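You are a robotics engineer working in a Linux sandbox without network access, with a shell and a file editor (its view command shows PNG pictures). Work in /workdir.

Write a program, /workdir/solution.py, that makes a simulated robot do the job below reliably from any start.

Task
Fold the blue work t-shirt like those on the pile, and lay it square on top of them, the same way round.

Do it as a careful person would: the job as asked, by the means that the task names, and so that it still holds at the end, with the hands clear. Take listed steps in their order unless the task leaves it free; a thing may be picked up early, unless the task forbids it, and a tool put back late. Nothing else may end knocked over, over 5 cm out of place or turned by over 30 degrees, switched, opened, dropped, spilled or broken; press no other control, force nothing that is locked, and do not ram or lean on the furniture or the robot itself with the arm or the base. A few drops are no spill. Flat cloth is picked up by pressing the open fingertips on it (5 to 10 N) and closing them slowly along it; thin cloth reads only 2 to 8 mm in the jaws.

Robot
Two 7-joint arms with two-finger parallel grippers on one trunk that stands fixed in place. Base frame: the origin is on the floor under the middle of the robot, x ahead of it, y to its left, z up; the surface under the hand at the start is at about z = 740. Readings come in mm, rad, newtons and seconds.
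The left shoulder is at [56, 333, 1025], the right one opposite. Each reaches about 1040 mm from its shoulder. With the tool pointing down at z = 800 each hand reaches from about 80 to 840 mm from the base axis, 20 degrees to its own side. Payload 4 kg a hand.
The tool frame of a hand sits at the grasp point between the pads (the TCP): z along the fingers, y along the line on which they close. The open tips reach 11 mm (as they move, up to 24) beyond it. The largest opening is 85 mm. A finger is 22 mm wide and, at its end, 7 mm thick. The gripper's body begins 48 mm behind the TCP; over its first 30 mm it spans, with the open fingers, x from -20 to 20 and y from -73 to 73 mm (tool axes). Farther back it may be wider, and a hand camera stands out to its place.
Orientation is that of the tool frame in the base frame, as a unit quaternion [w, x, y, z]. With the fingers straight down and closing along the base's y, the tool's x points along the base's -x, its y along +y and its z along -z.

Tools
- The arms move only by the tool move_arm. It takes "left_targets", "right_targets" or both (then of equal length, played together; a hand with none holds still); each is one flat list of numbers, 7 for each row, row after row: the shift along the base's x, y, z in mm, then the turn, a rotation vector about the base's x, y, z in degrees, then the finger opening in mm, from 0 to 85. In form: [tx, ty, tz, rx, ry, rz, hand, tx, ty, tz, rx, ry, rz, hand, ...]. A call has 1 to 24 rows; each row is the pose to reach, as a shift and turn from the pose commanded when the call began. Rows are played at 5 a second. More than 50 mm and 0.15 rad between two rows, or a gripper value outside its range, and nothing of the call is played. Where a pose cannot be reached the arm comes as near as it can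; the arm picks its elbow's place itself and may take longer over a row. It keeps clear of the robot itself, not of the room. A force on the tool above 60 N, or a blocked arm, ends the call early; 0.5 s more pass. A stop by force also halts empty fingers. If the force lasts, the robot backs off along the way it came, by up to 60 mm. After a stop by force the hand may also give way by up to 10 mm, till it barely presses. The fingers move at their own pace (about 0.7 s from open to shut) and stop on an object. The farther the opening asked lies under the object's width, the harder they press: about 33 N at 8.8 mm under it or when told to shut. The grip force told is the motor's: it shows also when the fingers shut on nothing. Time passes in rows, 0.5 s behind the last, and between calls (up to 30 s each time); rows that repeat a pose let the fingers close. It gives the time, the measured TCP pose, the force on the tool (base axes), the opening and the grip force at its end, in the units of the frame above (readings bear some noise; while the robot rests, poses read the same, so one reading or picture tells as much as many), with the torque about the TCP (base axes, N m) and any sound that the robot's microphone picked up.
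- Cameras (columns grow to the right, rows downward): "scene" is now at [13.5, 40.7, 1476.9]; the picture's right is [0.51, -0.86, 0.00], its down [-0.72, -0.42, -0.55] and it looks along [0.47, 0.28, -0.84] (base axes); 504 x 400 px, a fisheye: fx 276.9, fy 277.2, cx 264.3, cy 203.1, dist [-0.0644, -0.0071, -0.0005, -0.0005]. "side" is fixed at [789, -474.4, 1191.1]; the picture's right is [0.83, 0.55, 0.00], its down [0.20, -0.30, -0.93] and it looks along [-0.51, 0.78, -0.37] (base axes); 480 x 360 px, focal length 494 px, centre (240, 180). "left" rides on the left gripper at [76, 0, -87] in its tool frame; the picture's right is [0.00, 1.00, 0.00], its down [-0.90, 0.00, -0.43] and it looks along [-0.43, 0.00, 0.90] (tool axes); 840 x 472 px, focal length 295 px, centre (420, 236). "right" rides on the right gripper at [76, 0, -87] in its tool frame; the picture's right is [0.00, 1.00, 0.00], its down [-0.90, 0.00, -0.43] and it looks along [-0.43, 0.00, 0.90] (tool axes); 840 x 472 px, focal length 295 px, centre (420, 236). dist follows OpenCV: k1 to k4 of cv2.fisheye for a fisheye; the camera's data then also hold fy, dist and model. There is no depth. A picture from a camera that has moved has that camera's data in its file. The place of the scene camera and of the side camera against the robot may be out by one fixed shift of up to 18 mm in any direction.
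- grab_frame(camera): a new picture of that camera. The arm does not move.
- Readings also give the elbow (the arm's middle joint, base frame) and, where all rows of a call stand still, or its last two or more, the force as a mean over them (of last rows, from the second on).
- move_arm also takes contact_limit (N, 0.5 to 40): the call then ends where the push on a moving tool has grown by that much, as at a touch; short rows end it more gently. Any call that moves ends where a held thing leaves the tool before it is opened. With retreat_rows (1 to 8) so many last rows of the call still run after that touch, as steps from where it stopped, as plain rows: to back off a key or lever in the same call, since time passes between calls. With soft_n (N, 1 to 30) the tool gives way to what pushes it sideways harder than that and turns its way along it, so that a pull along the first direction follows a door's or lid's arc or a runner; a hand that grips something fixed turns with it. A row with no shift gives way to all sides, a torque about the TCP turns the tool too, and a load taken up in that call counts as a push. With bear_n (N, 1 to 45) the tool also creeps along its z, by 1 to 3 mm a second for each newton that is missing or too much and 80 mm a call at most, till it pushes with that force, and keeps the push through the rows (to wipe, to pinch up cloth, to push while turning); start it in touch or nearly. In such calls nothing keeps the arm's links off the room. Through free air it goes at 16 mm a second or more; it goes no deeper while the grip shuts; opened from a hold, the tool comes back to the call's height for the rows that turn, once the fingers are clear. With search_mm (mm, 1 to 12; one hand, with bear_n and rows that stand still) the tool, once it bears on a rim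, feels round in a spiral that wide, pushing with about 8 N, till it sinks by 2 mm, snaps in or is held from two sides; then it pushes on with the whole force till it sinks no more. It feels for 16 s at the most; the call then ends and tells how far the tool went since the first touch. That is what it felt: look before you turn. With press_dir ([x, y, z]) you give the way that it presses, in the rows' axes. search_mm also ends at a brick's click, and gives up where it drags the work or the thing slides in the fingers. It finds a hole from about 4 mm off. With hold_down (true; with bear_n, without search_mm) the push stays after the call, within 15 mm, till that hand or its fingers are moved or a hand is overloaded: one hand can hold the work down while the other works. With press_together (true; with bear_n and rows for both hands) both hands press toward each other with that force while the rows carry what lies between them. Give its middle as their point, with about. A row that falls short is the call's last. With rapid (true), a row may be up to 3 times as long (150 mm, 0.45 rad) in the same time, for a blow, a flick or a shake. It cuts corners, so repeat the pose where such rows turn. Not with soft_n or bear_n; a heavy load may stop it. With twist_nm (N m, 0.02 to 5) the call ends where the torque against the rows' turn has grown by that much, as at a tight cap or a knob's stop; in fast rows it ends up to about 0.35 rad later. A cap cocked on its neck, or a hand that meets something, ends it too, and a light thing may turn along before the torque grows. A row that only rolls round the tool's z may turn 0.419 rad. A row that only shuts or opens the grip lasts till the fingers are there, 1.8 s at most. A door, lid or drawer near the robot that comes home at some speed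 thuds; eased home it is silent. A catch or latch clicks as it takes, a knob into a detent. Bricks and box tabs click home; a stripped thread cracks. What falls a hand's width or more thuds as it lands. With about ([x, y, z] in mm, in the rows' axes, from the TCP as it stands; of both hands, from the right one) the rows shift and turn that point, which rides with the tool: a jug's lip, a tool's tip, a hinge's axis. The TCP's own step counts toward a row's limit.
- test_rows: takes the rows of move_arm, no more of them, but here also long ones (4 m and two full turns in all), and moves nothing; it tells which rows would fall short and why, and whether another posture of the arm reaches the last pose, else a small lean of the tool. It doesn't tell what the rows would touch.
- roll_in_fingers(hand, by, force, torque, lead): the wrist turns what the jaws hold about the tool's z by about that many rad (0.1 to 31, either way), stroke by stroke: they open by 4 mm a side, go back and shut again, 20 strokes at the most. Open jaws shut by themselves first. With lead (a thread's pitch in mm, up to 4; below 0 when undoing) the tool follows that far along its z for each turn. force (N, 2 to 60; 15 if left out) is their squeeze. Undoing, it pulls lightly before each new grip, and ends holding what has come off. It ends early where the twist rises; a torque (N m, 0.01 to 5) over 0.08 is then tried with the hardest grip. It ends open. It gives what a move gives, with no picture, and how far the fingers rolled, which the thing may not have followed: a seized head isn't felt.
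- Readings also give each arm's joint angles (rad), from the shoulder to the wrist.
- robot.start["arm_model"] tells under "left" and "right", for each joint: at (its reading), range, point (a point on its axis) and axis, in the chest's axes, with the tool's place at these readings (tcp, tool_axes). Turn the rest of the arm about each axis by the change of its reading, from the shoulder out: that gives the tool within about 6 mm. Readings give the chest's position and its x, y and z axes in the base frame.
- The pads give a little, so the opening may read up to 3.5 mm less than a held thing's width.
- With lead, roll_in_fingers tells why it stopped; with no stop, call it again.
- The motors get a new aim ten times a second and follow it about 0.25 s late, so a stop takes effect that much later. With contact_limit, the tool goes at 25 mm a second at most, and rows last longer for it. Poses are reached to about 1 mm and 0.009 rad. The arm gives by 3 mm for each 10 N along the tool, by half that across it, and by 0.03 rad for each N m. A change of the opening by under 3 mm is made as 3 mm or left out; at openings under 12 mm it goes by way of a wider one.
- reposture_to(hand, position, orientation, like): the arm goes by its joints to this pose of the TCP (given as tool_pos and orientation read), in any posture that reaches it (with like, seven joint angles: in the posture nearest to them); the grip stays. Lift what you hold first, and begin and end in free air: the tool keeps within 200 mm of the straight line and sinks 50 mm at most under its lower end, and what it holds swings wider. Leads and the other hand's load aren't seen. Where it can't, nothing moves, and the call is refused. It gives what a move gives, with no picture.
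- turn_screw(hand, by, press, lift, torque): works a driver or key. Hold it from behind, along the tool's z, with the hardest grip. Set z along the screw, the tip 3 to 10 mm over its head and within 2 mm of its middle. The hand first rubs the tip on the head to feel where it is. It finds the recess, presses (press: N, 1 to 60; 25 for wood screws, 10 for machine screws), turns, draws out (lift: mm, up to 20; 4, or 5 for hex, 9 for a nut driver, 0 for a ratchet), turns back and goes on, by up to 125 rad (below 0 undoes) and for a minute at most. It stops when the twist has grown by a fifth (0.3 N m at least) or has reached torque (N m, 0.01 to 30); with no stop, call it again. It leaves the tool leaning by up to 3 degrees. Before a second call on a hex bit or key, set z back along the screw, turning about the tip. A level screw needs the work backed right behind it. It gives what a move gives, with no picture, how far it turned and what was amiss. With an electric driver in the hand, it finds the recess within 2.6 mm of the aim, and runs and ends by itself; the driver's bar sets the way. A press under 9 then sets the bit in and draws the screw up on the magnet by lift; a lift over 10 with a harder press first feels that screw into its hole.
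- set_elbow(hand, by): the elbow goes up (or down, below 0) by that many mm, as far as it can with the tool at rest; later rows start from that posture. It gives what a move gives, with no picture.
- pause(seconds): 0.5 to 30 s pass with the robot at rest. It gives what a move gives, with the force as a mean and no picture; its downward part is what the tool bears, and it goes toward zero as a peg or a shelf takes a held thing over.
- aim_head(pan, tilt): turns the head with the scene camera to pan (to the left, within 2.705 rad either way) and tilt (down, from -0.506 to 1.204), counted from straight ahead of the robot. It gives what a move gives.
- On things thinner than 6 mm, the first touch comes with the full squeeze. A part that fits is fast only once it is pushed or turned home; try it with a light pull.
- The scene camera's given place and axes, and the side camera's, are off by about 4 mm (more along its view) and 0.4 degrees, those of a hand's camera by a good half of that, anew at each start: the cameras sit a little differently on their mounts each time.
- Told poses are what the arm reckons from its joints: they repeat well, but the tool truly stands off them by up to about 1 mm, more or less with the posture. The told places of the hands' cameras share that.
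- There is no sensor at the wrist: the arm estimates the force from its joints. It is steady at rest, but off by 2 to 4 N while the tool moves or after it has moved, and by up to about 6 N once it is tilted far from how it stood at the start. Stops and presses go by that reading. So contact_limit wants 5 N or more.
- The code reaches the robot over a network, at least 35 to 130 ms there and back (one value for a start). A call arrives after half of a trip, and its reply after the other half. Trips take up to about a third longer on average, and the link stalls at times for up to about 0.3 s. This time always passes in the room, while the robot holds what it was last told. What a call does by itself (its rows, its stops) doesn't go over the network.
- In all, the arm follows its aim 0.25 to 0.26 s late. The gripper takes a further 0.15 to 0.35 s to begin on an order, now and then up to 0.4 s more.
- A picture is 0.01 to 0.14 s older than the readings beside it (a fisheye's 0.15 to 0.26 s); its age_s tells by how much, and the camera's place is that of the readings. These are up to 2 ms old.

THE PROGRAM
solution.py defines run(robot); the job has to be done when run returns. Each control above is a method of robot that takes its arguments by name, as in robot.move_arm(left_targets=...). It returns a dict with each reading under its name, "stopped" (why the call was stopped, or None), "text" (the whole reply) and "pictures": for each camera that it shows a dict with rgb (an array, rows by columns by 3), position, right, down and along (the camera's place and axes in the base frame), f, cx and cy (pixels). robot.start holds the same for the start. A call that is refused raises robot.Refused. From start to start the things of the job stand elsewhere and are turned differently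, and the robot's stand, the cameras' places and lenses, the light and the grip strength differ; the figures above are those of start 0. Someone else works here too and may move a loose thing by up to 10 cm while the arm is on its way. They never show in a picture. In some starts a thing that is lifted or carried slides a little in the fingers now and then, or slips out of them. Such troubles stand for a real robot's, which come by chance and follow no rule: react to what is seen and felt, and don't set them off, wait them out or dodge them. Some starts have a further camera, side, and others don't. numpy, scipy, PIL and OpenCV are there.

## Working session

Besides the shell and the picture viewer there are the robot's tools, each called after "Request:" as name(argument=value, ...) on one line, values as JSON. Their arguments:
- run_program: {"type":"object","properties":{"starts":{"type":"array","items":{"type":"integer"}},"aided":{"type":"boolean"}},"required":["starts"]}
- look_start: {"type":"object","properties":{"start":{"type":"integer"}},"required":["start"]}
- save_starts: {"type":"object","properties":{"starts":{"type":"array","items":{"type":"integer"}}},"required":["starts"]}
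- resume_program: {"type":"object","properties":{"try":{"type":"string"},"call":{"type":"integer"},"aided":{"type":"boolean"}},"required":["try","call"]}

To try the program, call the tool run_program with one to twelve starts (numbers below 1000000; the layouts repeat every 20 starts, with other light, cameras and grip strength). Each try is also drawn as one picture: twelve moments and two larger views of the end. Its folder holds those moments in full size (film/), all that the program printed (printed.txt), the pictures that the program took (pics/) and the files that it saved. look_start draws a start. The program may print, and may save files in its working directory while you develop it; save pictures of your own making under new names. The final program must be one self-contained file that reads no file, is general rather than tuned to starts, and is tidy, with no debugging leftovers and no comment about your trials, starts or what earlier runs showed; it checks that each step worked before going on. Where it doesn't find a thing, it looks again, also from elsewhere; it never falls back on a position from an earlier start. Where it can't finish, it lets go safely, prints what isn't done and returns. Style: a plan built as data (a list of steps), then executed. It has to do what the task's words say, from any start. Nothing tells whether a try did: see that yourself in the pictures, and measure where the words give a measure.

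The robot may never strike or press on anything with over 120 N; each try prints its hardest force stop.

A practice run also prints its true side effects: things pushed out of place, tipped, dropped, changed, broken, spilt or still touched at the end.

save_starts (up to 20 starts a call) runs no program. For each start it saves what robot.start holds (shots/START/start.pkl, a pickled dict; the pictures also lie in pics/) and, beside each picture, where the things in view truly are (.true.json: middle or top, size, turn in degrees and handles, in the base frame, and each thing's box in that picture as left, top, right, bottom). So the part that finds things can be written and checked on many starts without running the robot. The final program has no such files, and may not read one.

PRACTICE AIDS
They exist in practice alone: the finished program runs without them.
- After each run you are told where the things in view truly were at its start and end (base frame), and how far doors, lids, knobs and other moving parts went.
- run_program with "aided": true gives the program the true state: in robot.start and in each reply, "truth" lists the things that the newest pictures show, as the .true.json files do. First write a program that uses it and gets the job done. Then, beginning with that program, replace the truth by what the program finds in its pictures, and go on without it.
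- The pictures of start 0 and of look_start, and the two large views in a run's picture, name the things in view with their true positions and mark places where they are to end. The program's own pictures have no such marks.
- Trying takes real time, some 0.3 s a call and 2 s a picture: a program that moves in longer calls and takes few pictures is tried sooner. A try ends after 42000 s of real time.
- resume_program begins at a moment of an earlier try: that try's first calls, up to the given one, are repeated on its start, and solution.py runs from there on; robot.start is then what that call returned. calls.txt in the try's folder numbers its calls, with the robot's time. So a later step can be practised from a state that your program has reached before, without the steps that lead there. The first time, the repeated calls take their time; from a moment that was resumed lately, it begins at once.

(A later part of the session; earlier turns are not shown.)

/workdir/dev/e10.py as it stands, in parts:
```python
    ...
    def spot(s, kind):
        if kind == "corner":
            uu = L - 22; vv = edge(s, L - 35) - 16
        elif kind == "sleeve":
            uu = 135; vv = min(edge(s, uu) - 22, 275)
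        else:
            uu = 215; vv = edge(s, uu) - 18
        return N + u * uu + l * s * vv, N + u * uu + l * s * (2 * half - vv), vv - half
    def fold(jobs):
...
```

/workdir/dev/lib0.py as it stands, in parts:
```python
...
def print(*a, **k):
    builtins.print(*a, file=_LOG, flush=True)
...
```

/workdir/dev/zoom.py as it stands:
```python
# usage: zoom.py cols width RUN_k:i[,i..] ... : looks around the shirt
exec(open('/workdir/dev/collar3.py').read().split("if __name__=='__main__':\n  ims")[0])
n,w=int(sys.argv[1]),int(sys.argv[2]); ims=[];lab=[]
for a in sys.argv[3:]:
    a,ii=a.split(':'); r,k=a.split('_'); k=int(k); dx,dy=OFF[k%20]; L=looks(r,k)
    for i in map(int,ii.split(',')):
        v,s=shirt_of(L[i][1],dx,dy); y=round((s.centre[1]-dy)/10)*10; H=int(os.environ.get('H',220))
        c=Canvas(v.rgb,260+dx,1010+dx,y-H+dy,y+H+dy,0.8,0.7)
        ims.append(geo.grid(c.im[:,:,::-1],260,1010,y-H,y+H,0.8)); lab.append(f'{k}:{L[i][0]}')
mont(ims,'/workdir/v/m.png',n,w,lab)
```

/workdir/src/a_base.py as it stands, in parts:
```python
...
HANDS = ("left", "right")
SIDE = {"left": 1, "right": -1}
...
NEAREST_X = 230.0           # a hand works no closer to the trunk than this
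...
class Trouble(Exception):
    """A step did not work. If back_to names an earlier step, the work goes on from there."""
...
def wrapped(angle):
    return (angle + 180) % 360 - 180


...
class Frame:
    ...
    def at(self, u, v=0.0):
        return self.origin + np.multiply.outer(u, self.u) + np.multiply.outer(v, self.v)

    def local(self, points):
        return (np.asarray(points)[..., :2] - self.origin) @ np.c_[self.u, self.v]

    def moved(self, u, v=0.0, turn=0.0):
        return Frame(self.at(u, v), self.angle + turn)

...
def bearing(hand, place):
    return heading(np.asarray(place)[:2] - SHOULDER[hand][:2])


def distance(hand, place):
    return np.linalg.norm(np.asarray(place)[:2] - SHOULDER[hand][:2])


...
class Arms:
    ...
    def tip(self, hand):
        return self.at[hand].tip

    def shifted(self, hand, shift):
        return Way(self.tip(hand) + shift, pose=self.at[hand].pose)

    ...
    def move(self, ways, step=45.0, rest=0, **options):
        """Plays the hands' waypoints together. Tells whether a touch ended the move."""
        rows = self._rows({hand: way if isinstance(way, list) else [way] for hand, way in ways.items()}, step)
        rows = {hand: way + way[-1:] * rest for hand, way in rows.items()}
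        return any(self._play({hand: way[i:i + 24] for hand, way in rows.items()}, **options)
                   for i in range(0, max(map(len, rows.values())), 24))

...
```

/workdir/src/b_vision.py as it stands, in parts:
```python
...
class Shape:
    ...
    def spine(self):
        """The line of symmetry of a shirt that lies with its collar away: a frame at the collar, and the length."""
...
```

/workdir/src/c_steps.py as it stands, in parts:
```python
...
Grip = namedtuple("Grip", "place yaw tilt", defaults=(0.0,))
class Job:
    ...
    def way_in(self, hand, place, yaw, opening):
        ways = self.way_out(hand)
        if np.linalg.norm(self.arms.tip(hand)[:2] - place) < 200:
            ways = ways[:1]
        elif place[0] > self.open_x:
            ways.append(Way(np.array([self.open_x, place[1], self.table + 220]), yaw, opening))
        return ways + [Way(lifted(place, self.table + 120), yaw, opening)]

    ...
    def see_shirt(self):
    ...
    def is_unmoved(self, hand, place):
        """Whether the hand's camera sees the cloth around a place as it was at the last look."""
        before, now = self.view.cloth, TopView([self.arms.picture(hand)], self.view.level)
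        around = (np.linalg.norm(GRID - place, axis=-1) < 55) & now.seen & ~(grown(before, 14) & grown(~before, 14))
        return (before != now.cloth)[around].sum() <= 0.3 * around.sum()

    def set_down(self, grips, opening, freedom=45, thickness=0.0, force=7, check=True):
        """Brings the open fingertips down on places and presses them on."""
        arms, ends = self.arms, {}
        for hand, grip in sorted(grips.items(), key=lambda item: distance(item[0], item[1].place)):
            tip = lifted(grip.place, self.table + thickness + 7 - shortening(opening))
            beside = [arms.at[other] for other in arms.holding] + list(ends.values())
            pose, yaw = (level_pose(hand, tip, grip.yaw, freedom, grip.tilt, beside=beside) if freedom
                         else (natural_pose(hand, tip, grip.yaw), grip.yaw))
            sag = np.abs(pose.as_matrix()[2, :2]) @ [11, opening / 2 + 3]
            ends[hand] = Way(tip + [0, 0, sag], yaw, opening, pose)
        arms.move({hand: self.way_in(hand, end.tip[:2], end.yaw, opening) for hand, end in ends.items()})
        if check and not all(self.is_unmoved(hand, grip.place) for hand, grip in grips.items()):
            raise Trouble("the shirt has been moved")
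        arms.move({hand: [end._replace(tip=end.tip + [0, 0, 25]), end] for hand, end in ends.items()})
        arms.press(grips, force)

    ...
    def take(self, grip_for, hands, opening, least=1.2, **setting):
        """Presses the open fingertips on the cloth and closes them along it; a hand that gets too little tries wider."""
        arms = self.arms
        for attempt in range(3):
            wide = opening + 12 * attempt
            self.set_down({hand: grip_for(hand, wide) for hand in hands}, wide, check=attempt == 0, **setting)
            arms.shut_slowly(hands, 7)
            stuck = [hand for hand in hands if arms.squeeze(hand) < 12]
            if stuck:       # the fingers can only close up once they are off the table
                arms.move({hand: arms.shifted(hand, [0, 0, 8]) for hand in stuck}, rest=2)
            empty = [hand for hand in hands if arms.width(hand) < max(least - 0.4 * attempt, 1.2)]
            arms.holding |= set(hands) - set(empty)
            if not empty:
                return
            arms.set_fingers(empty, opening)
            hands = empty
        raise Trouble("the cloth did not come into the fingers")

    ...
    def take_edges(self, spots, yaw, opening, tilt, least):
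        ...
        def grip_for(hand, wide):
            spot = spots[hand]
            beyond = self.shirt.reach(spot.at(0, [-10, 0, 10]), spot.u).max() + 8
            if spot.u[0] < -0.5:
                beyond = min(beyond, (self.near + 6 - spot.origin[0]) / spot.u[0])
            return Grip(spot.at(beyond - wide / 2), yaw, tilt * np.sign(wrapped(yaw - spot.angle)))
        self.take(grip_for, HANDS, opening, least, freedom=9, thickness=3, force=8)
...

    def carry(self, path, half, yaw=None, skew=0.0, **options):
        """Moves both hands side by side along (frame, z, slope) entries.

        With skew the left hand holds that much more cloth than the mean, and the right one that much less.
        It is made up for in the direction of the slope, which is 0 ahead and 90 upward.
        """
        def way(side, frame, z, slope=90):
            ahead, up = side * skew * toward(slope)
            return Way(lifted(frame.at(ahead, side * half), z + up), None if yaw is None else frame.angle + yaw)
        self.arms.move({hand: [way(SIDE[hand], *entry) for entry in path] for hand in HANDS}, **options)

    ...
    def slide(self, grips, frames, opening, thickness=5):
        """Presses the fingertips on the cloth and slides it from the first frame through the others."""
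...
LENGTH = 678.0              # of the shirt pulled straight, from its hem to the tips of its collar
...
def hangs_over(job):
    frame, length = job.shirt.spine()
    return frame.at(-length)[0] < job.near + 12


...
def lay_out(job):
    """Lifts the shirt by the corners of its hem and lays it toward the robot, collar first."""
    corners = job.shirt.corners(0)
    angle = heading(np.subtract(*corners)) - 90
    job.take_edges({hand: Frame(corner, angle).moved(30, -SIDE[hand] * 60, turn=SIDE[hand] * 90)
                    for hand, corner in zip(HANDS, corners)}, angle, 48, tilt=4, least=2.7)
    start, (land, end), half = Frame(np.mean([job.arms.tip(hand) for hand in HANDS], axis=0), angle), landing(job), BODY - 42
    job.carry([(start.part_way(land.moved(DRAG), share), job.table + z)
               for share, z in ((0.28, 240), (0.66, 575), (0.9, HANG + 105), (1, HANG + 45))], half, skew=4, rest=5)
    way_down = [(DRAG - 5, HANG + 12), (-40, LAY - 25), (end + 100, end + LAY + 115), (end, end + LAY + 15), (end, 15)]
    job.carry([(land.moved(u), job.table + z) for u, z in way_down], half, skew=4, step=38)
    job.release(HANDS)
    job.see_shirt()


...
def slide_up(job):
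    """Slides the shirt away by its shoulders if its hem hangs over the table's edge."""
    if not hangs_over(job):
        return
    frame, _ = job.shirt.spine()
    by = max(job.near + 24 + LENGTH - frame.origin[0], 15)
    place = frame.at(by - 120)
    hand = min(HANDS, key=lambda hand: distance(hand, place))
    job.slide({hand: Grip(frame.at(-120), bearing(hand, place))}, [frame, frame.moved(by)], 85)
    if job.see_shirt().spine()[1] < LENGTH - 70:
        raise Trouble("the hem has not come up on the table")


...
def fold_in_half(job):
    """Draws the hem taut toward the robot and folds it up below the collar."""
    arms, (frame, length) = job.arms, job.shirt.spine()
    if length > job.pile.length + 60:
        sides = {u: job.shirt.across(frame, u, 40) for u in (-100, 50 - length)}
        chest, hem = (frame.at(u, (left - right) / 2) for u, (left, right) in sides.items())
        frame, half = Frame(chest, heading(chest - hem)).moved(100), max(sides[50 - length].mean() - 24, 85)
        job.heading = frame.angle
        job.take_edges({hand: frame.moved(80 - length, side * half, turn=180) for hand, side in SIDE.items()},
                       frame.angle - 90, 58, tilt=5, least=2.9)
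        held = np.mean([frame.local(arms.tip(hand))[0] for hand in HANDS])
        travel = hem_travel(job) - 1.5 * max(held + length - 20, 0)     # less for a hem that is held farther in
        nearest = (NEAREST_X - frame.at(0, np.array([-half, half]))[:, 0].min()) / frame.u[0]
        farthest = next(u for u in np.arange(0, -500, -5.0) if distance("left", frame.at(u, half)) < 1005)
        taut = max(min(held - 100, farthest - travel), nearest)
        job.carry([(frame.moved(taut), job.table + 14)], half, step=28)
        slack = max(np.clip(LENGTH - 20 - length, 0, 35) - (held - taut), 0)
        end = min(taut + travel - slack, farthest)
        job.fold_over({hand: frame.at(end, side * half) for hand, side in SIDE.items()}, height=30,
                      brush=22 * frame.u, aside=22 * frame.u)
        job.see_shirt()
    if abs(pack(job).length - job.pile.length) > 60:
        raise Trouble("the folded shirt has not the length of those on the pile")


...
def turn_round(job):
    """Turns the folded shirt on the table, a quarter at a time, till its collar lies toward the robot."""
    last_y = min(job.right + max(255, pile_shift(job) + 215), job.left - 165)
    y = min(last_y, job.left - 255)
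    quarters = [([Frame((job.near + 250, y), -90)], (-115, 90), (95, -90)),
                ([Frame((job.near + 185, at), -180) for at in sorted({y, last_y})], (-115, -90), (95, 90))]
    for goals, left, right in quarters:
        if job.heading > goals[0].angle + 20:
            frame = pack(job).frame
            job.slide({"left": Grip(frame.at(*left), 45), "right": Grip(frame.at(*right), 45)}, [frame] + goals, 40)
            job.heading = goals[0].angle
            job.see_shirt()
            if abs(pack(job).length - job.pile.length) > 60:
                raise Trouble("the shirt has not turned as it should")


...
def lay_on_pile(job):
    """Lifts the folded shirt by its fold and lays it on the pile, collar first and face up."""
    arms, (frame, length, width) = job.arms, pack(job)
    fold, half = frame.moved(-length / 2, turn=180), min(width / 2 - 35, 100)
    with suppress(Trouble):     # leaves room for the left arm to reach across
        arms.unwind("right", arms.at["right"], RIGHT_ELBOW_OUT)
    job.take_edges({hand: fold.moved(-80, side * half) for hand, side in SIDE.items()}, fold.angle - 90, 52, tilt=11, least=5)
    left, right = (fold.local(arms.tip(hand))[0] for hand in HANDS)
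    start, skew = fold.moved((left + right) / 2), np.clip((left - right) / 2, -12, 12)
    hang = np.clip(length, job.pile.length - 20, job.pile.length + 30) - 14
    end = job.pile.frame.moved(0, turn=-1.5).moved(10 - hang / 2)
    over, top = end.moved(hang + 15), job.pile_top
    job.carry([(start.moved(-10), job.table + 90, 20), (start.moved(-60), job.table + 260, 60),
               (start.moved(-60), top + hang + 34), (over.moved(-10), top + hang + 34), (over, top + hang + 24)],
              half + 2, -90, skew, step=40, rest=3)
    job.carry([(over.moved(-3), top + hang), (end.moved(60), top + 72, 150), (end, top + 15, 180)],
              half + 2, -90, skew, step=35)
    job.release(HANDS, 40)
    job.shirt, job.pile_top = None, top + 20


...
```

View /workdir/runs/047_start182/film.png

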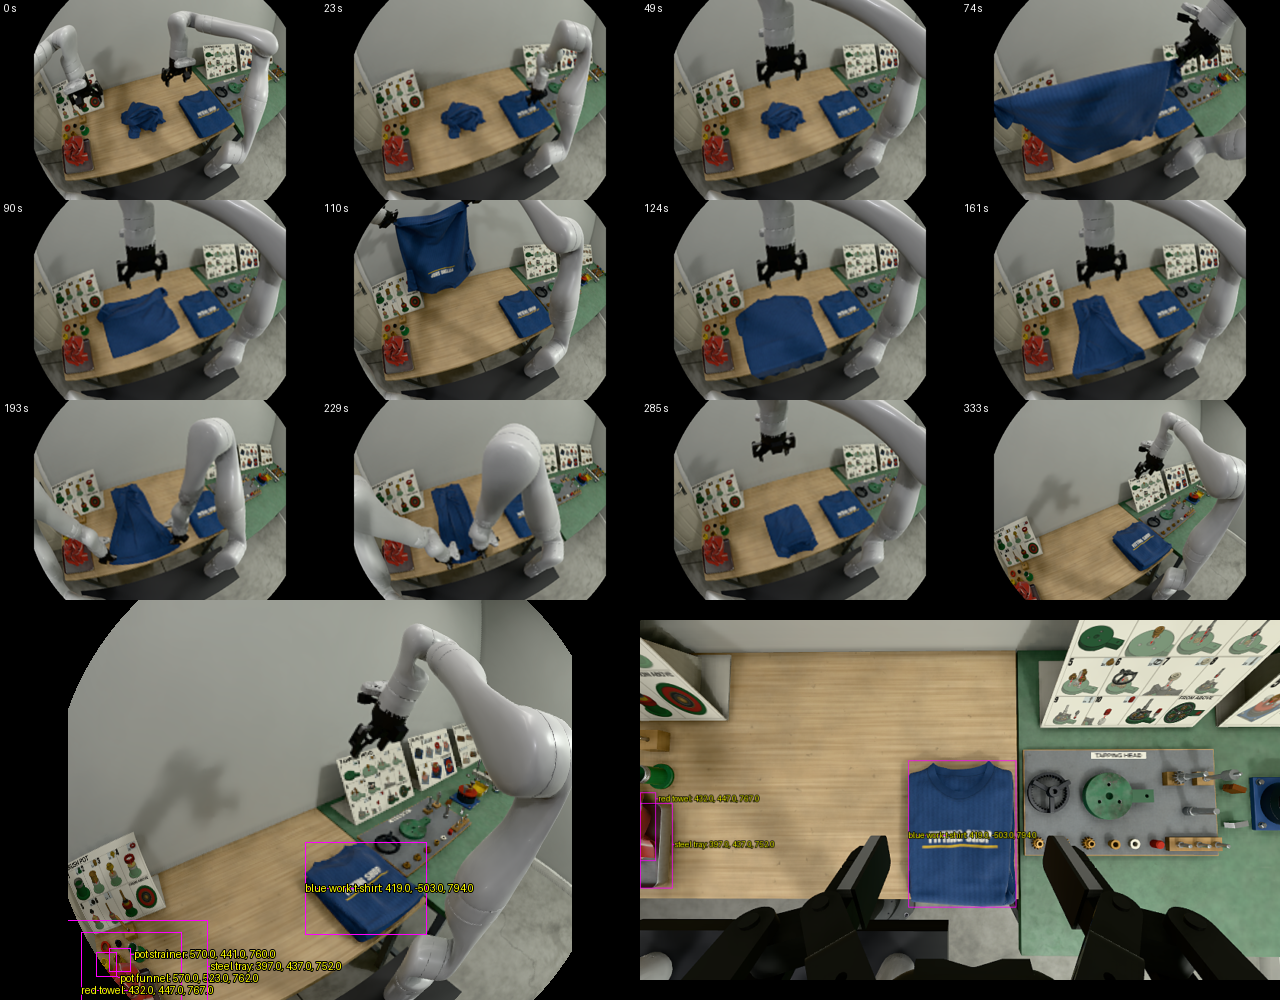

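```bash
cd /workdir && H=200 python3 dev/zoom.py 6 330 047_195:8,9,10,11,12,13 047_180:6,7,8,9,10,11 047_182:6,7,8,9,10,11; sed -n '/step: fold it in half/,$p' runs/047_start195/log.txt | grep -E "take_edges\]|carry|truth|trouble|slide\]|fold_over\]|step" | cut -c1-230
```

```text
step: fold it in half
143 [fold_in_half.take_edges] real 4408 t 317.6  | l [388, -281, 746] lean 6 F [-0.1, -0.5, 6.4] w 6.4 g 6.7 | r [387, -484, 747] lean 5 F [2.0, 1.1, 6.5] w 6.4 g 11.3
144 [fold_in_half.take_edges] real 4450 t 318.8  | l [387, -279, 748] lean 6 F [-0.6, -1.2, 0.0] w 6.4 g 6.7 | r [386, -484, 752] lean 5 F [2.2, 0.5, -1.1] w 6.4 g 10.3
145 [fold_in_half.carry] real 4532 t 321.2  | l [277, -273, 747] lean 9 F [0.4, 0.0, 0.5] w 5.9 g 6.3 | r [264, -476, 752] lean 8 F [0.2, -0.5, -1.4] w 5.9 g 9.5
146 [fold_in_half.fold_over] real 4650 t 327.7  | l [833, -306, 784] lean 71 F [-0.1, -1.6, 1.3] w 4.8 g 24.0 | r [820, -510, 768] lean 15 F [-1.8, 0.4, -0.1] w 5.9 g 10.0
     truth {'centre': [722, -423, 754], 'top_z': 790, 'own_corners': [[862, -493, 768], [837, -379, 787], [806, -377, 749], [758, -493, 758]], 'neck': [885, -439, 742]} 0.2 pic 153
step: turn it round on the table
160 [turn_round.slide] real 5083 t 356.2  | l [692, -216, 753] lean 24 F [-2.3, -1.2, 4.8] w 40.3 g 0.2 | r [512, -428, 752] lean 0 F [3.5, -0.7, 5.3] w 39.5 g 0.8
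161 [turn_round.slide] real 5130 t 357.4  | l [692, -215, 841] lean 26 F [0.6, -0.5, -0.1] w 39.5 g 0.0 | r [510, -426, 839] lean 0 F [-0.1, 0.7, 0.8] w 39.2 g 0.0
     truth {'centre': [599, -317, 754], 'top_z': 786, 'own_corners': [[555, -479, 752], [657, -427, 785], [658, -394, 751], [534, -363, 758]], 'neck': [604, -479, 742]} 0.2 pic 165
171 [turn_round.slide] real 5348 t 379.0  | l [652, -154, 752] lean 12 F [-0.8, -3.1, 3.5] w 40.0 g 0.3 | r [442, -334, 750] lean 0 F [0.5, -1.8, 5.9] w 39.5 g 0.5
172 [turn_round.slide] real 5361 t 380.0  | l [651, -151, 839] lean 13 F [0.7, -0.7, 0.5] w 39.5 g 0.0 | r [441, -332, 839] lean 0 F [1.0, 0.0, -1.0] w 39.2 g 0.0
     truth {'centre': [548, -241, 753], 'top_z': 789, 'own_corners': [[382, -203, 746], [414, -293, 784], [470, -297, 749], [503, -178, 759]], 'neck': [384, -244, 742]} 0.2 pic 176
step: bring the pile within reach
     truth {'centre': [548, -241, 753], 'top_z': 789, 'own_corners': [[382, -203, 746], [414, -293, 784], [470, -297, 749], [503, -178, 759]], 'neck': [384, -244, 742]} 0.2 pic 180
     truth {'centre': [548, -241, 753], 'top_z': 789, 'own_corners': [[382, -203, 746], [414, -293, 784], [470, -297, 749], [503, -178, 759]], 'neck': [384, -244, 742]} 0.2 pic 191
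     truth {'centre': [548, -241, 753], 'top_z': 789, 'own_corners': [[382, -203, 746], [414, -293, 784], [470, -297, 749], [503, -178, 759]], 'neck': [384, -244, 742]} 0.2 pic 195
step: lay the shirt on the pile
203 [lay_on_pile.take_edges] real 5502 t 438.0  | l [688, -136, 755] lean 35 F [-0.8, -1.3, 8.0] w 7.3 g 15.2 | r [698, -326, 752] lean 11 F [-1.4, 0.6, 8.4] w 9.5 g 23.4
204 [lay_on_pile.carry] real 5589 t 443.5  | l [728, -438, 1128] lean 87 F [-0.9, -0.4, -0.6] w 6.4 g 12.4 | r [726, -633, 1131] lean 29 F [1.8, 1.2, -1.2] w 7.3 g 17.7
205 [lay_on_pile.carry] real 5604 t 444.7  | l [729, -437, 1126] lean 87 F [-0.1, -0.8, -1.0] w 6.4 g 12.7 | r [726, -633, 1130] lean 29 F [1.7, 1.5, -0.9] w 7.3 g 17.4
207 [lay_on_pile.carry] real 5666 t 448.7  | l [388, -434, 796] lean 25 F [3.1, -1.3, 7.6] w 7.6 g 15.3 | r [384, -630, 796] lean 1 F [6.0, 1.1, 8.0] w 8.1 g 19.8
step: check how it lies
     truth {'centre': [530, -535, 792], 'top_z': 815, 'own_corners': [[700, -430, 791], [685, -634, 783], [623, -639, 797], [605, -435, 790]], 'neck': [697, -536, 781]} 0.3 pic 214
step: put the pile back in its place
     truth {'centre': [525, -886, 792], 'top_z': 815, 'own_corners': [[698, -785, 791], [677, -988, 783], [615, -992, 797], [603, -788, 790]], 'neck': [692, -891, 781]} 0.3 pic 223
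```

View /workdir/v/m.png

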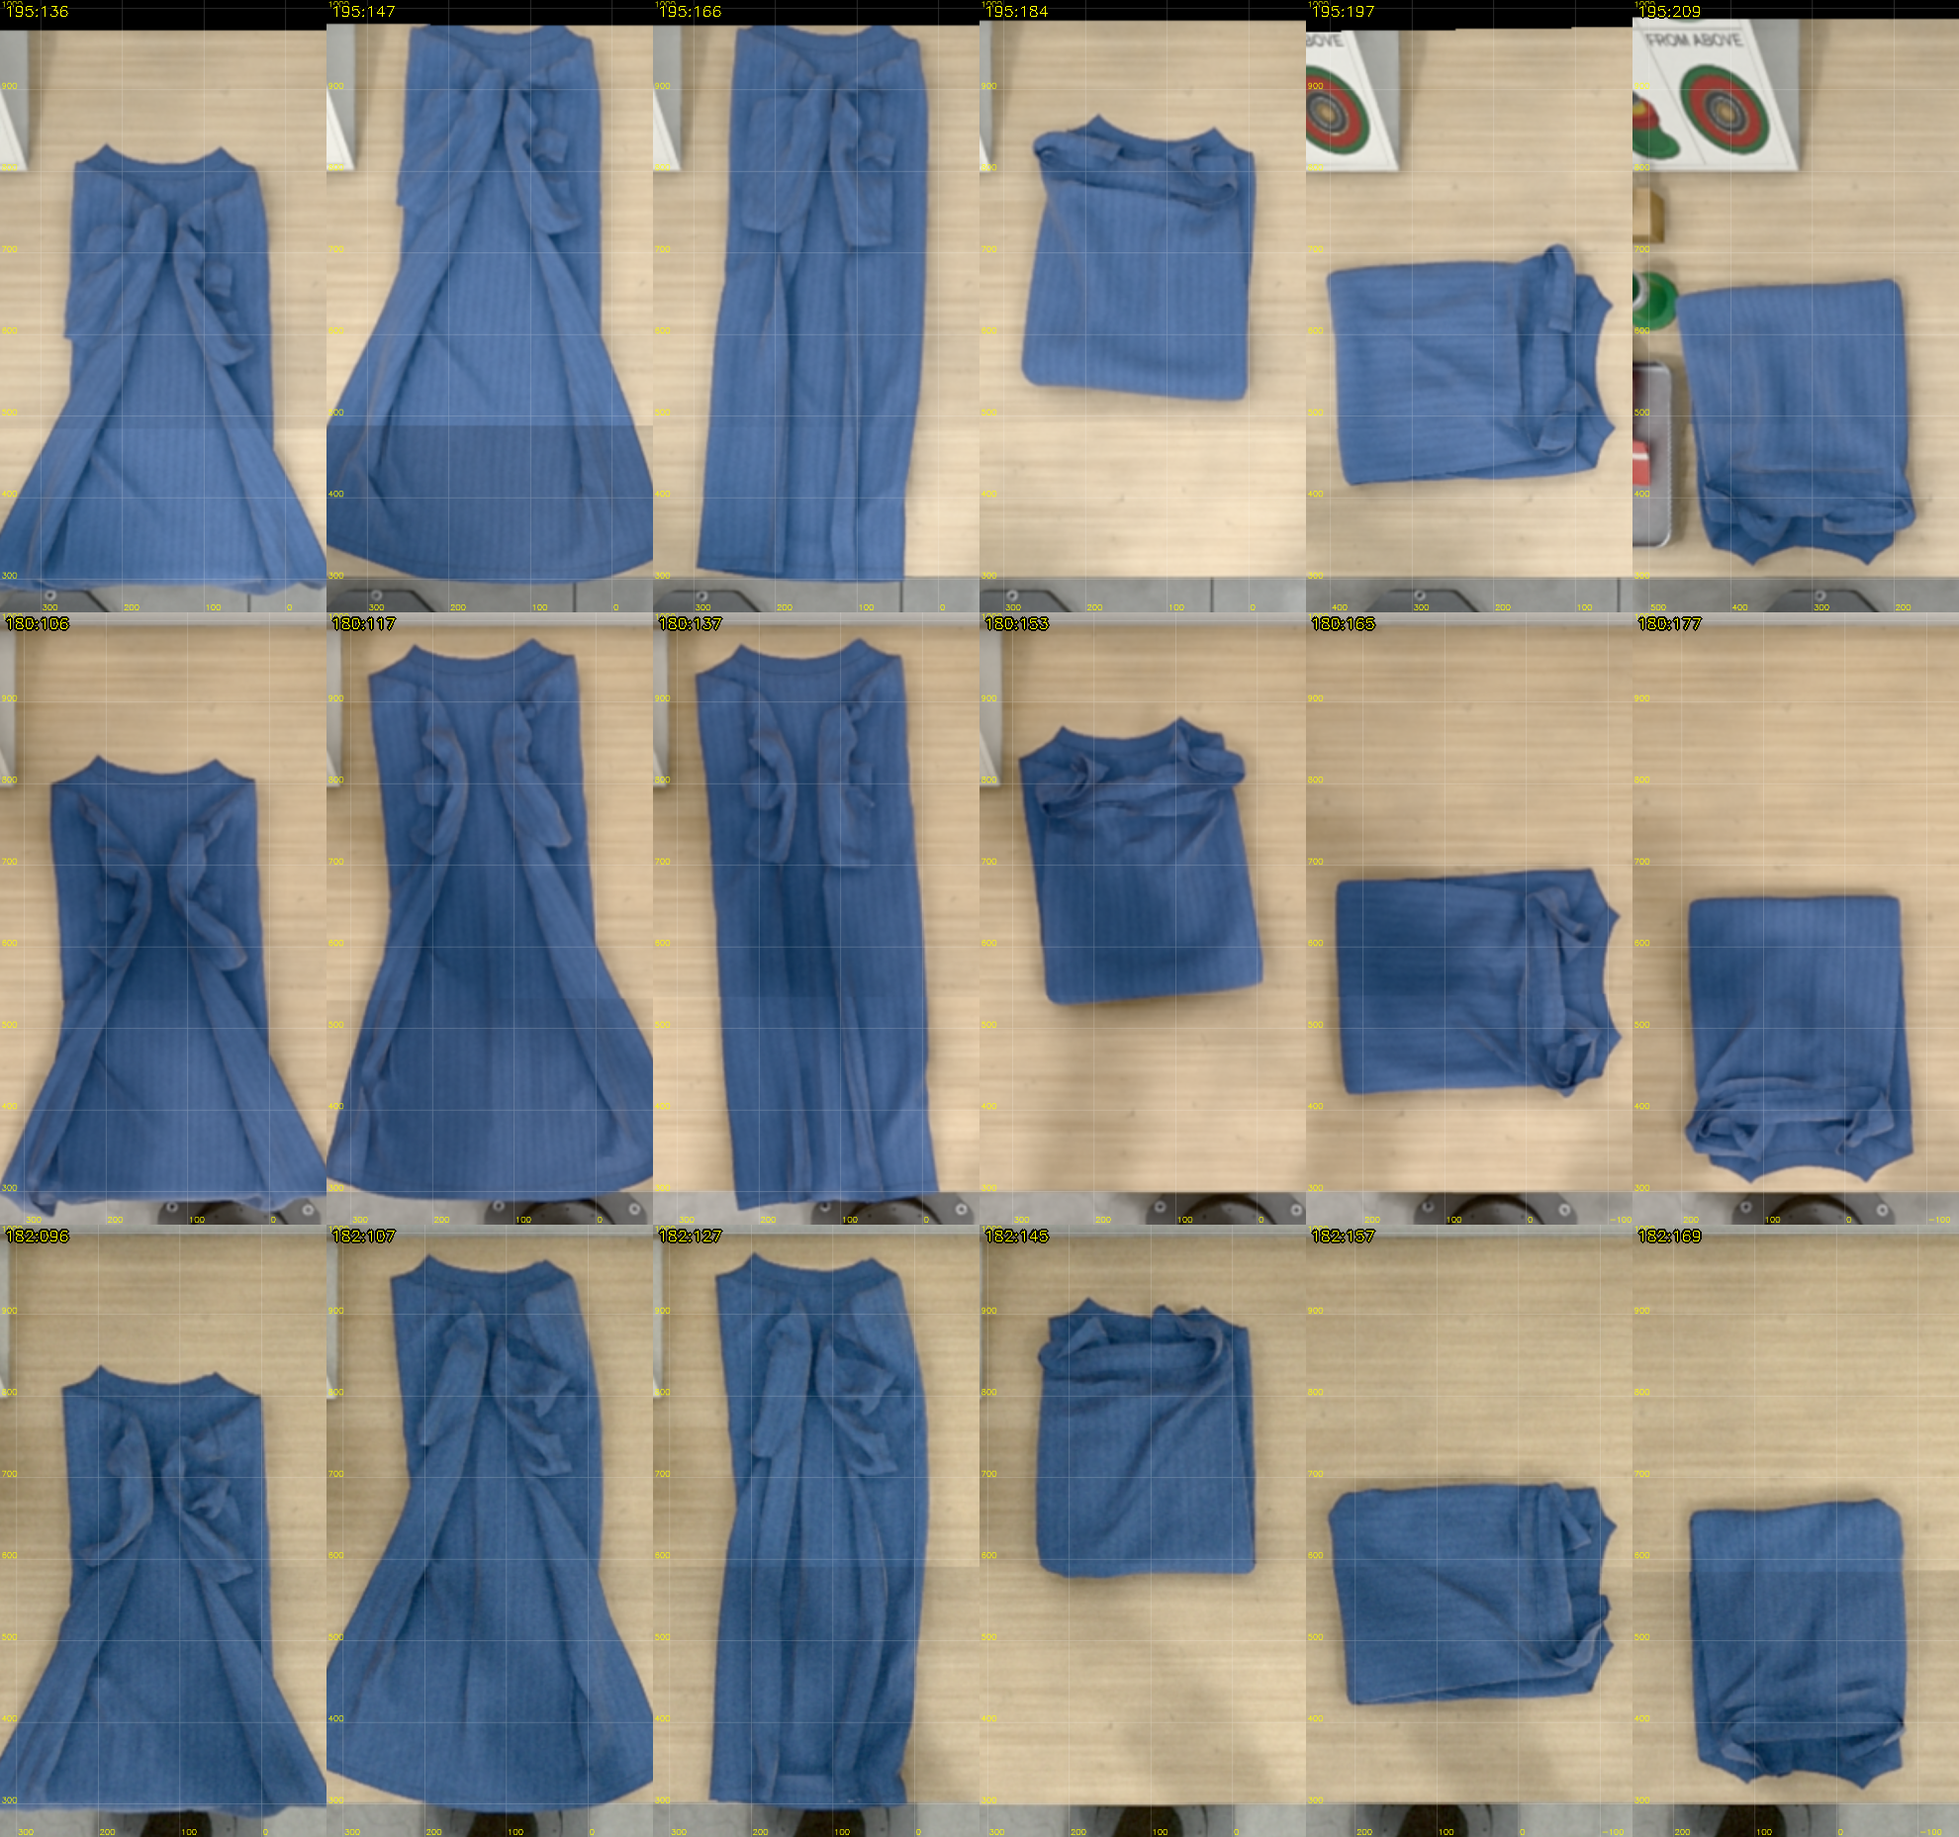

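```bash
cd /workdir && for f in a_base b_vision c_steps; do cp src/$f.py old/${f}_047.py; done && python3 - <<'E'
p='/workdir/src/c_steps.py'; s=open(p).read()
def rep(a,b):
    global s
    assert s.count(a)==1,(s.count(a),a); s=s.replace(a,b)
rep('''    def set_down(self, grips, opening, freedom=45, thickness=0.0, force=7, check=True):
        """Brings the open fingertips down on places and presses them on."""''',
'''    def set_down(self, grips, opening, freedom=45, thickness=0.0, force=7, again=False):
        """Brings the open fingertips down on places and presses them on; again is for hands that are there already."""''')
rep('''        arms.move({hand: self.way_in(hand, end.tip[:2], end.yaw, opening) for hand, end in ends.items()})
        if check and not all(self.is_unmoved(hand, grip.place) for hand, grip in grips.items()):
            raise Trouble("the shirt has been moved")
''','''        if again:
            arms.move({hand: arms.shifted(hand, [0, 0, 50]) for hand in grips})
        else:
            arms.move({hand: self.way_in(hand, end.tip[:2], end.yaw, opening) for hand, end in ends.items()})
            if not all(self.is_unmoved(hand, grip.place) for hand, grip in grips.items()):
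                raise Trouble("the shirt has been moved")
''')
rep("wide, check=attempt == 0, **setting)","wide, again=attempt > 0, **setting)")
rep("yaw, tilt * np.sign(wrapped(yaw - spot.angle)))","yaw, tilt * opening / wide * np.sign(wrapped(yaw - spot.angle)))")
rep("angle, 48, tilt=4, least=2.7)","angle, 48, tilt=4, least=2.2)")
rep('''    if not hangs_over(job):
        return
    frame, _ = job.shirt.spine()
    by = max(job.near + 24 + LENGTH - frame.origin[0], 15)
    place = frame.at(by - 120)
    hand = min(HANDS, key=lambda hand: distance(hand, place))
    job.slide({hand: Grip(frame.at(-120), bearing(hand, place))}, [frame, frame.moved(by)], 85)
    if job.see_shirt().spine()[1] < LENGTH - 70:
''','''    for allowed in (0, 32):
        frame, _ = job.shirt.spine()
        lack = max(job.near + 24 + LENGTH - frame.origin[0], 15)
        if not hangs_over(job) or lack < allowed:
            break
        goal = frame.moved(1.16 * lack)     # the fingertips slip a little on the cloth
        hand = min(HANDS, key=lambda hand: distance(hand, goal.at(-120)))
        job.slide({hand: Grip(frame.at(-120), bearing(hand, goal.at(-120)))}, [frame, goal], 85)
        job.see_shirt()
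    if hangs_over(job) and job.shirt.spine()[1] < LENGTH - 70:
''')
rep('''        held = np.mean([frame.local(arms.tip(hand))[0] for hand in HANDS])
''','''        held, skew = job.hold_along(frame)
''')
rep('''        nearest = (NEAREST_X - frame.at(0, np.array([-half, half]))[:, 0].min()) / frame.u[0]
''','''        nearest = (NEAREST_X - frame.at([skew, -skew], [half, -half])[:, 0].min()) / frame.u[0]
''')
rep("job.carry([(frame.moved(taut), job.table + 14)], half, step=28)","job.carry([(frame.moved(taut), job.table + 14, 0)], half, skew=skew, step=28)")
rep("{hand: frame.at(end, side * half) for hand, side in SIDE.items()}, height=30,","{hand: frame.at(end - side * skew, side * half) for hand, side in SIDE.items()}, height=30,")
rep('''    arms, (frame, length) = job.arms, job.shirt.spine()
    if length > job.pile.length + 60:''','''    frame, length = job.shirt.spine()
    if length > job.pile.length + 60:''')
rep('''    left, right = (fold.local(arms.tip(hand))[0] for hand in HANDS)
    start, skew = fold.moved((left + right) / 2), np.clip((left - right) / 2, -12, 12)
    hang = np.clip(''','''    held, skew = job.hold_along(fold)
    start, hang = fold.moved(held), np.clip(''')
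rep('''    def carry(self, path,''','''    def hold_along(self, frame):
        """Where the hands hold along a frame's axis, and how far the left one is ahead of that."""
        left, right = (frame.local(self.arms.tip(hand))[0] for hand in HANDS)
        return (left + right) / 2, np.clip((left - right) / 2, -14, 14)

    def carry(self, path,''')
rep("(-115, 90), (95, -90)),","(-115, 90), (80, -84)),")
rep("(-115, -90), (95, 90))]","(-115, -90), (80, 84))]")
open(p,'w').write(s)
E
cat src/a_base.py src/b_vision.py src/c_steps.py > solution.py; python3 dev/dry.py 7 14 15 0 3 6 2>/dev/null | grep -v "^step"; cat dev/dry.py | head -120
```

```text
layout 7
    landing   [820. 124.] 0 520
    reach fold_in_half right 261 301 [ 285. -343.  775.]
    lean fold_in_half right 24
    pile bring_pile_near  [ 481. -233.]
    close lay_on_pile  132
    pile put_pile_back  [ 481. -342.]
done
   t 316
done
layout 14
    landing   [961.  12.] -3 661
    stand fold_sleeves left
    close draw_in_seams  108
    reach fold_in_half right 261 301 [ 234. -157.  773.]
    close fold_in_half  129
    close lay_on_pile  124
done
   t 266
done
layout 15
    lean open_by_sleeves left 33
    landing   [819. 154.] 0 519
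    lean draw_in_seams left 28
    stand fold_in_half left
    lean turn_round left 30
    pile bring_pile_near  [481. -63.]
    lean lay_on_pile left 53
    pile put_pile_back  [ 481. -294.]
done
   t 341
done
layout 0
    landing   [820. 125.] 0 520
    close fold_in_half  127
    close lay_on_pile  124
    close check_pile  128
done
   t 264
done
layout 3
    landing   [820. 124.] 0 520
    close fold_in_half  132
    close lay_on_pile  124
done
   t 267
done
layout 6
    landing   [820. 124.] 0 520
    reach fold_in_half right 260 301 [ 284. -437.  774.]
    stand fold_in_half left
    pile bring_pile_near  [ 481. -134.]
    close lay_on_pile  132
    pile put_pile_back  [ 481. -344.]
done
   t 324
done
import sys,pickle,runpy,numpy as np,json,glob,os,cv2
from scipy.spatial.transform import Rotation as Rot
OFF = {0:(0,0),1:(0,-400),2:(-50,-150),3:(0,-100),4:(-100,-100),5:(-100,-100),6:(-50,-450),7:(-50,-350),8:(0,0),9:(-100,-100),10:(0,-300),11:(0,0),12:(0,-100),13:(0,0),14:(-100,-100),15:(50,-550),16:(-100,-100),17:(0,0),18:(-100,-400),19:(-100,-450)}
def rect(x0,x1,y0,y1): return np.array([[x0,y0],[x0,y1],[x1,y1],[x1,y0]],float)
def sym(h): h=np.array(h,float); return np.vstack([h,h[::-1]*[1,-1]])
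def place(p,o,a): c,s=np.cos(np.radians(a)),np.sin(np.radians(a)); return p@np.array([[c,s],[-s,c]])+o
TOP=[(-24,0),(-20,50),(0,80),(-18,95)]
class Fake:
    class Refused(Exception): pass
    def __init__(s,k):
        s.start=pickle.load(open(f'/workdir/shots/{k}/start.pkl','rb')); s.st=dict(s.start); s.st['stopped']=None; s.off=np.array(OFF[k%20],float)
        s.pile=np.array([481,-352.])+s.off; s.ptop=779; s.said=set()
        s.shirt=np.array([[445,-45],[470,-10],[450,50],[520,110],[490,150],[530,195],[570,160],[700,130],[715,0],[530,-80]],float)+s.off
        s.o,s.a,s.len=None,0,650
    def R(s,h): q=s.st[h+'_orientation']; return Rot.from_quat(list(q[1:])+[q[0]])
    def tip(s,h): return np.array(s.st[h+'_tool_pos'])+s.R(h).apply([0,0,22])
    def step(s):
        f=sys._getframe(); names=[]
        while f: names.append(f.f_code.co_name); f=f.f_back
        return names[names.index('run')-1], names
    def say(s,*a):
        if a[:3] not in s.said: s.said.add(a[:3]); print('   ',*a)
    def move_arm(s,**kw):
        step,names=s.step(); s.st['stopped']=None; tr={}; before={h:s.tip(h) for h in('left','right')}
        for h in('left','right'):
            q0=s.R(h); p0=np.array(s.st[h+'_tool_pos'])
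            if h+'_targets' not in kw: tr[h]=(p0[None],Rot.concatenate([q0])); continue
            r=np.array(kw[h+'_targets']).reshape(-1,7);assert len(r)<=24 and np.isfinite(r).all()
            a=np.vstack([np.zeros(7),r])
            assert np.linalg.norm(np.diff(a[:,:3],axis=0),axis=1).max()<=50,'step'
            R=Rot.from_rotvec(a[:,3:6],degrees=True);assert (R[1:]*R[:-1].inv()).magnitude().max()<=0.15,'turn'
            tr[h]=(p0+a[:,:3],R*q0)
            n=np.linalg.norm(p0+a[:,:3]-(R*q0).apply([0,0,310.])-[60,330 if h=='left' else -330,1025],axis=1)
            if n.max()>722 or n.min()<262: s.say('reach',step,h,round(n.min()),round(n.max()),np.round(p0+r[-1,:3]))
            s.st[h+'_tool_pos']=list(p0+r[-1,:3]);rows=len(r)
            q=(R[-1]*q0).as_quat();s.st[h+'_orientation']=[q[3],*q[:3]]
            s.st[h+'_grip_width']=max(r[-1,6],3);s.st[h+'_finger_force']=30
            if 'press' in names:
                lean=np.degrees(np.arccos(min(1,-s.R(h).apply([0,0,1])[2])))
                if lean>24: s.say('lean',step,h,round(lean))
            if 'contact_limit' in kw:
                t=s.tip(h); z=s.ptop if (np.abs(t[:2]-s.pile)<[180,138]).all() else (729 if r[-1,6]>80 else 741)
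                if t[2]<z:
                    s.st[h+'_tool_pos'][2]+=z-t[2]; s.st['stopped']='changed by'
                    lean=np.degrees(np.arccos(min(1,-s.R(h).apply([0,0,1])[2])))
                    if lean>24: s.say('lean',step,h,round(lean))
        pts=np.array([[0,0,0],[0,0,-80],[0,0,-160],[0,0,-240],[0,0,-310],[76,0,-87.]])
        P={h:np.stack([tr[h][0]+tr[h][1].apply(p) for p in pts],1) for h in tr}
        d=np.linalg.norm(P['left'][:,:,None]-P['right'][:,None],axis=-1).min()
        if d<135: s.say('close',step,'',round(d))
        for h in P:
            q=P[h]-[*s.off,0]
            if ((q[...,0]>795-35+0.3*(q[...,2]-740))&(q[...,1]>312-50)&(q[...,2]<1040)).any(): s.say('stand',step,h)
        s.st['t']+=rows*0.2+0.6
        mid=(s.tip('left')+s.tip('right'))[:2]/2
        if step=='open_by_sleeves' and 'release' in names: s.shirt=place(sym([(0,0),(0,290),(-60,290),(-80,235),(-340,220),(-340,0)]),s.off+[700,122],3)
        if step=='lay_face_down' and 'carry' in names and s.tip('left')[2]>1400: s.a=np.degrees(np.arctan2(*(s.tip('left')-s.tip('right'))[1::-1]))-90; s.o=mid
        if step=='lay_face_down' and 'carry' in names and s.tip('left')[2]<800:
            s.len=min(np.linalg.norm(s.o-mid)+24,s.o[0]-300-s.off[0]); s.half=TOP+[(-80,230),(-150,285),(-280,260),(-285,235),(-999,225),(-999,0)]; s.say('landing','','',np.round(s.o-s.off),round(s.a),round(s.len))
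        if step=='fold_sleeves' and 'release' in names: s.half=TOP+[(-40,138),(-250,142),(-600,225),(-999,225),(-999,0)]
        if step=='slide_up' and 'slide' in names and s.o[0]<980+s.off[0]: s.o=place(np.array([[985+s.off[0]-s.o[0],0]]),s.o,s.a)[0]; s.len=670
        if step=='fold_lower_sides' and 'release' in names: s.half=TOP+[(-40,138),(-250,142),(-400,175),(-600,120),(-999,120),(-999,0)]
        if step=='draw_in_seams' and 'release' in names: s.half=TOP+[(-40,138),(-250,142),(-999,130),(-999,0)]
        if step=='fold_in_half' and 'release' in names and s.len>400: s.half=TOP+[(-40,138),(-999,140),(-999,0)]; s.len=370; s.o=place(np.array([[100.,0]]),mid,s.a)[0]
        if step.startswith('turn_') and 'slide' in names and 'bear_n' in kw and 'press' not in names: s.a=-90 if s.a>-45 else -180; s.o=place(np.array([[195.,0]]),mid,s.a)[0]
        if step=='lay_on_pile' and 'carry' in names and np.abs(mid-s.pile)[1]<50: s.o=None; s.shirt=None; s.ptop=799
        for h in tr:
            if h+'_targets' in kw and 'take_edges' in names and kw[h+'_targets'][-1]==0: s.st[h+'_grip_width']=8
        if 'push_pile' in names and 'contact_limit' not in kw and s.tip('right')[2]<745 and before['right'][2]<745:
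            y=s.tip('right')[1]; s.pile[1]=max(s.pile[1],y+149) if before['right'][1]<s.pile[1] else min(s.pile[1],y-149); s.say('pile',step,'',np.round(s.pile-s.off))
        if s.o is not None and hasattr(s,'half'): s.shirt=place(np.maximum(sym(s.half),[-s.len,-999]),s.o,s.a)
        return dict(s.st)
    def reposture_to(s,hand,position,orientation,like=None):
        s.st[hand+'_tool_pos']=position;s.st[hand+'_orientation']=orientation;s.st[hand+'_joint angles']=like;return dict(s.st)
    def aim_head(s,**kw): return dict(s.st)
    def grab_frame(s,camera):
        if camera in('scene','side'): return {'truth':[{'name':'work','own_corners':[[680+s.off[0],s.off[1]+40,742]]*4}],'pictures':{camera:dict(along=[0,0,0])}}
        R=s.R(camera); c=dict(position=np.array(s.st[camera+'_tool_pos'])+R.apply([76,0,-87]),right=R.apply([0,1,0]),down=R.apply([-.903,0,-.43]),along=R.apply([-.43,0,.903]),f=295,cx=420,cy=236)
        u,v=np.meshgrid((np.arange(840)-420)/295,(np.arange(472)-236)/295); d=c['along']+u[...,None]*c['right']+v[...,None]*c['down']
        im=np.full((472,840,3),130,np.uint8); o=s.off
        pile=place(sym(TOP+[(-40,138),(-360,138),(-360,0)]),s.pile+[180,0],0)
        for poly,z,col in ((rect(300,990,-510,730)+o,740,(205,175,125)),(rect(795,990,312,730)+o,740,(220,220,220)),(rect(330,680,457,720)+o,740,(120,120,130)),(s.shirt,744,(50,80,150)),(pile,s.ptop-10,(50,80,150)),(rect(-25,15,-85,85)+s.pile,s.ptop,(230,230,230))):
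            if poly is None: continue
            m=cv2.fillPoly(np.zeros((2400,1200),np.uint8),[np.int32(poly+[0,1400])],1)
            t=(z-c['position'][2])/np.minimum(d[...,2],-1e-3); P=c['position'][:2]+t[...,None]*d[...,:2]+[0,1400]
            im[cv2.remap(m,np.float32(P[...,0]),np.float32(P[...,1]),cv2.INTER_NEAREST)>0]=col
        return {'pictures':{camera:dict(c,rgb=im)}}
    def __getattr__(s,n): raise AttributeError(n)
os.makedirs('/tmp/dry',exist_ok=True);os.chdir('/tmp/dry')
for k in sys.argv[1:]:
    print('layout',k); f=Fake(int(k));runpy.run_path('/workdir/solution.py')['run'](f);print('   t',round(f.st['t']),flush=True); os.system('grep -A22 Traceback log.txt; grep -E "trouble|done" log.txt')
```

```bash
cd /workdir && cat > dev/hf.py <<'E'
# differential pull in the half fold against the swing of the neck
import glob,re,ast,numpy as np
for f in sorted(glob.glob('/workdir/runs/04[1-9]*/log.txt')):
    L=open(f).read().split('\n')
    i=[n for n,l in enumerate(L) if '[fold_in_half.carry]' in l]
    if not i: continue
    i=i[-1]
    def tips(l): return {h:np.array(ast.literal_eval(p)) for h,p in re.findall(r'\| ([lr]) (\[.*?\]) lean',l)}
    g={}
    for l in L[:i]:
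        if 'take_edges]' in l: g.update(tips(l))
    t=tips(L[i]); e=tips([l for l in L[i:] if 'fold_in_half.fold_over' in l][-1])
    tr=lambda l: ast.literal_eval(re.search(r'\{.*\}',l).group(0))
    a=tr([l for l in L[:i] if 'truth' in l][-1]); b=tr([l for l in L[i:] if 'truth' in l][0])
    u=(e['l']+e['r']-t['l']-t['r'])[:2]; u=u/np.linalg.norm(u); v=np.array([-u[1],u[0]])
    pl,pr=[(g[h]-t[h])[:2]@u for h in 'lr']; d=(np.array(b['neck'])-a['neck'])[:2]
    c=tr([l for l in L if 'truth' in l][-1])
    print(f.split('/')[-2],f'pull {pl:.0f} {pr:.0f} diff {pl-pr:+.0f} neck moved u {d@u:.0f} v {d@v:+.0f} | neck off hands {(np.array(b["neck"])-(e["l"]+e["r"])/2)[:2]@v:+.0f} | end neck-centre {c["neck"][1]-c["centre"][1]:+d}')
E
python3 dev/hf.py
```

```text
041_start0 pull 98 100 diff -2 neck moved u -104 v -2 | neck off hands -10 | end neck-centre -15
041_start10 pull 103 99 diff +4 neck moved u -77 v -9 | neck off hands +11 | end neck-centre +21
041_start19 pull 2 20 diff -18 neck moved u 11 v -9 | neck off hands -3 | end neck-centre -9
041_start2 pull 49 29 diff +20 neck moved u -41 v +8 | neck off hands -18 | end neck-centre +3
041_start4 pull 10 12 diff -2 neck moved u -7 v -3 | neck off hands +2 | end neck-centre -13
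041_start5 pull 11 6 diff +5 neck moved u -2 v +1 | neck off hands +1 | end neck-centre -5
042_start161 pull 99 95 diff +4 neck moved u -86 v +7 | neck off hands -4 | end neck-centre +13
042_start163 pull 104 99 diff +5 neck moved u -85 v +1 | neck off hands -7 | end neck-centre +17
042_start166 pull 49 57 diff -8 neck moved u -55 v -12 | neck off hands -14 | end neck-centre +11
042_start169 pull 12 1 diff +11 neck moved u -5 v -1 | neck off hands -9 | end neck-centre +30
042_start171 pull 76 101 diff -26 neck moved u -91 v -48 | neck off hands -55 | end neck-centre +60
042_start178 pull 7 5 diff +2 neck moved u 1 v -2 | neck off hands +8 | end neck-centre +3
045_start164 pull -2 7 diff -9 neck moved u -4 v +1 | neck off hands +0 | end neck-centre +11
045_start173 pull 97 95 diff +2 neck moved u -99 v +28 | neck off hands +5 | end neck-centre +28
045_start174 pull -4 6 diff -10 neck moved u 2 v +2 | neck off hands -6 | end neck-centre -3
045_start175 pull 98 102 diff -4 neck moved u -96 v -13 | neck off hands -36 | end neck-centre +6
045_start179 pull -6 1 diff -7 neck moved u -7 v +3 | neck off hands -11 | end neck-centre +17
047_start180 pull 103 90 diff +13 neck moved u -97 v +23 | neck off hands +16 | end neck-centre +9
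047_start182 pull 52 57 diff -5 neck moved u -56 v -17 | neck off hands -10 | end neck-centre +5
047_start187 pull 51 52 diff -1 neck moved u -48 v -6 | neck off hands -14 | end neck-centre +5
047_start191 pull 101 93 diff +8 neck moved u -105 v +18 | neck off hands +19 | end neck-centre +7
047_start194 pull 17 15 diff +2 neck moved u -15 v -6 | neck off hands -6 | end neck-centre -5
047_start195 pull 110 122 diff -12 neck moved u -124 v -31 | neck off hands -27 | end neck-centre -5
```

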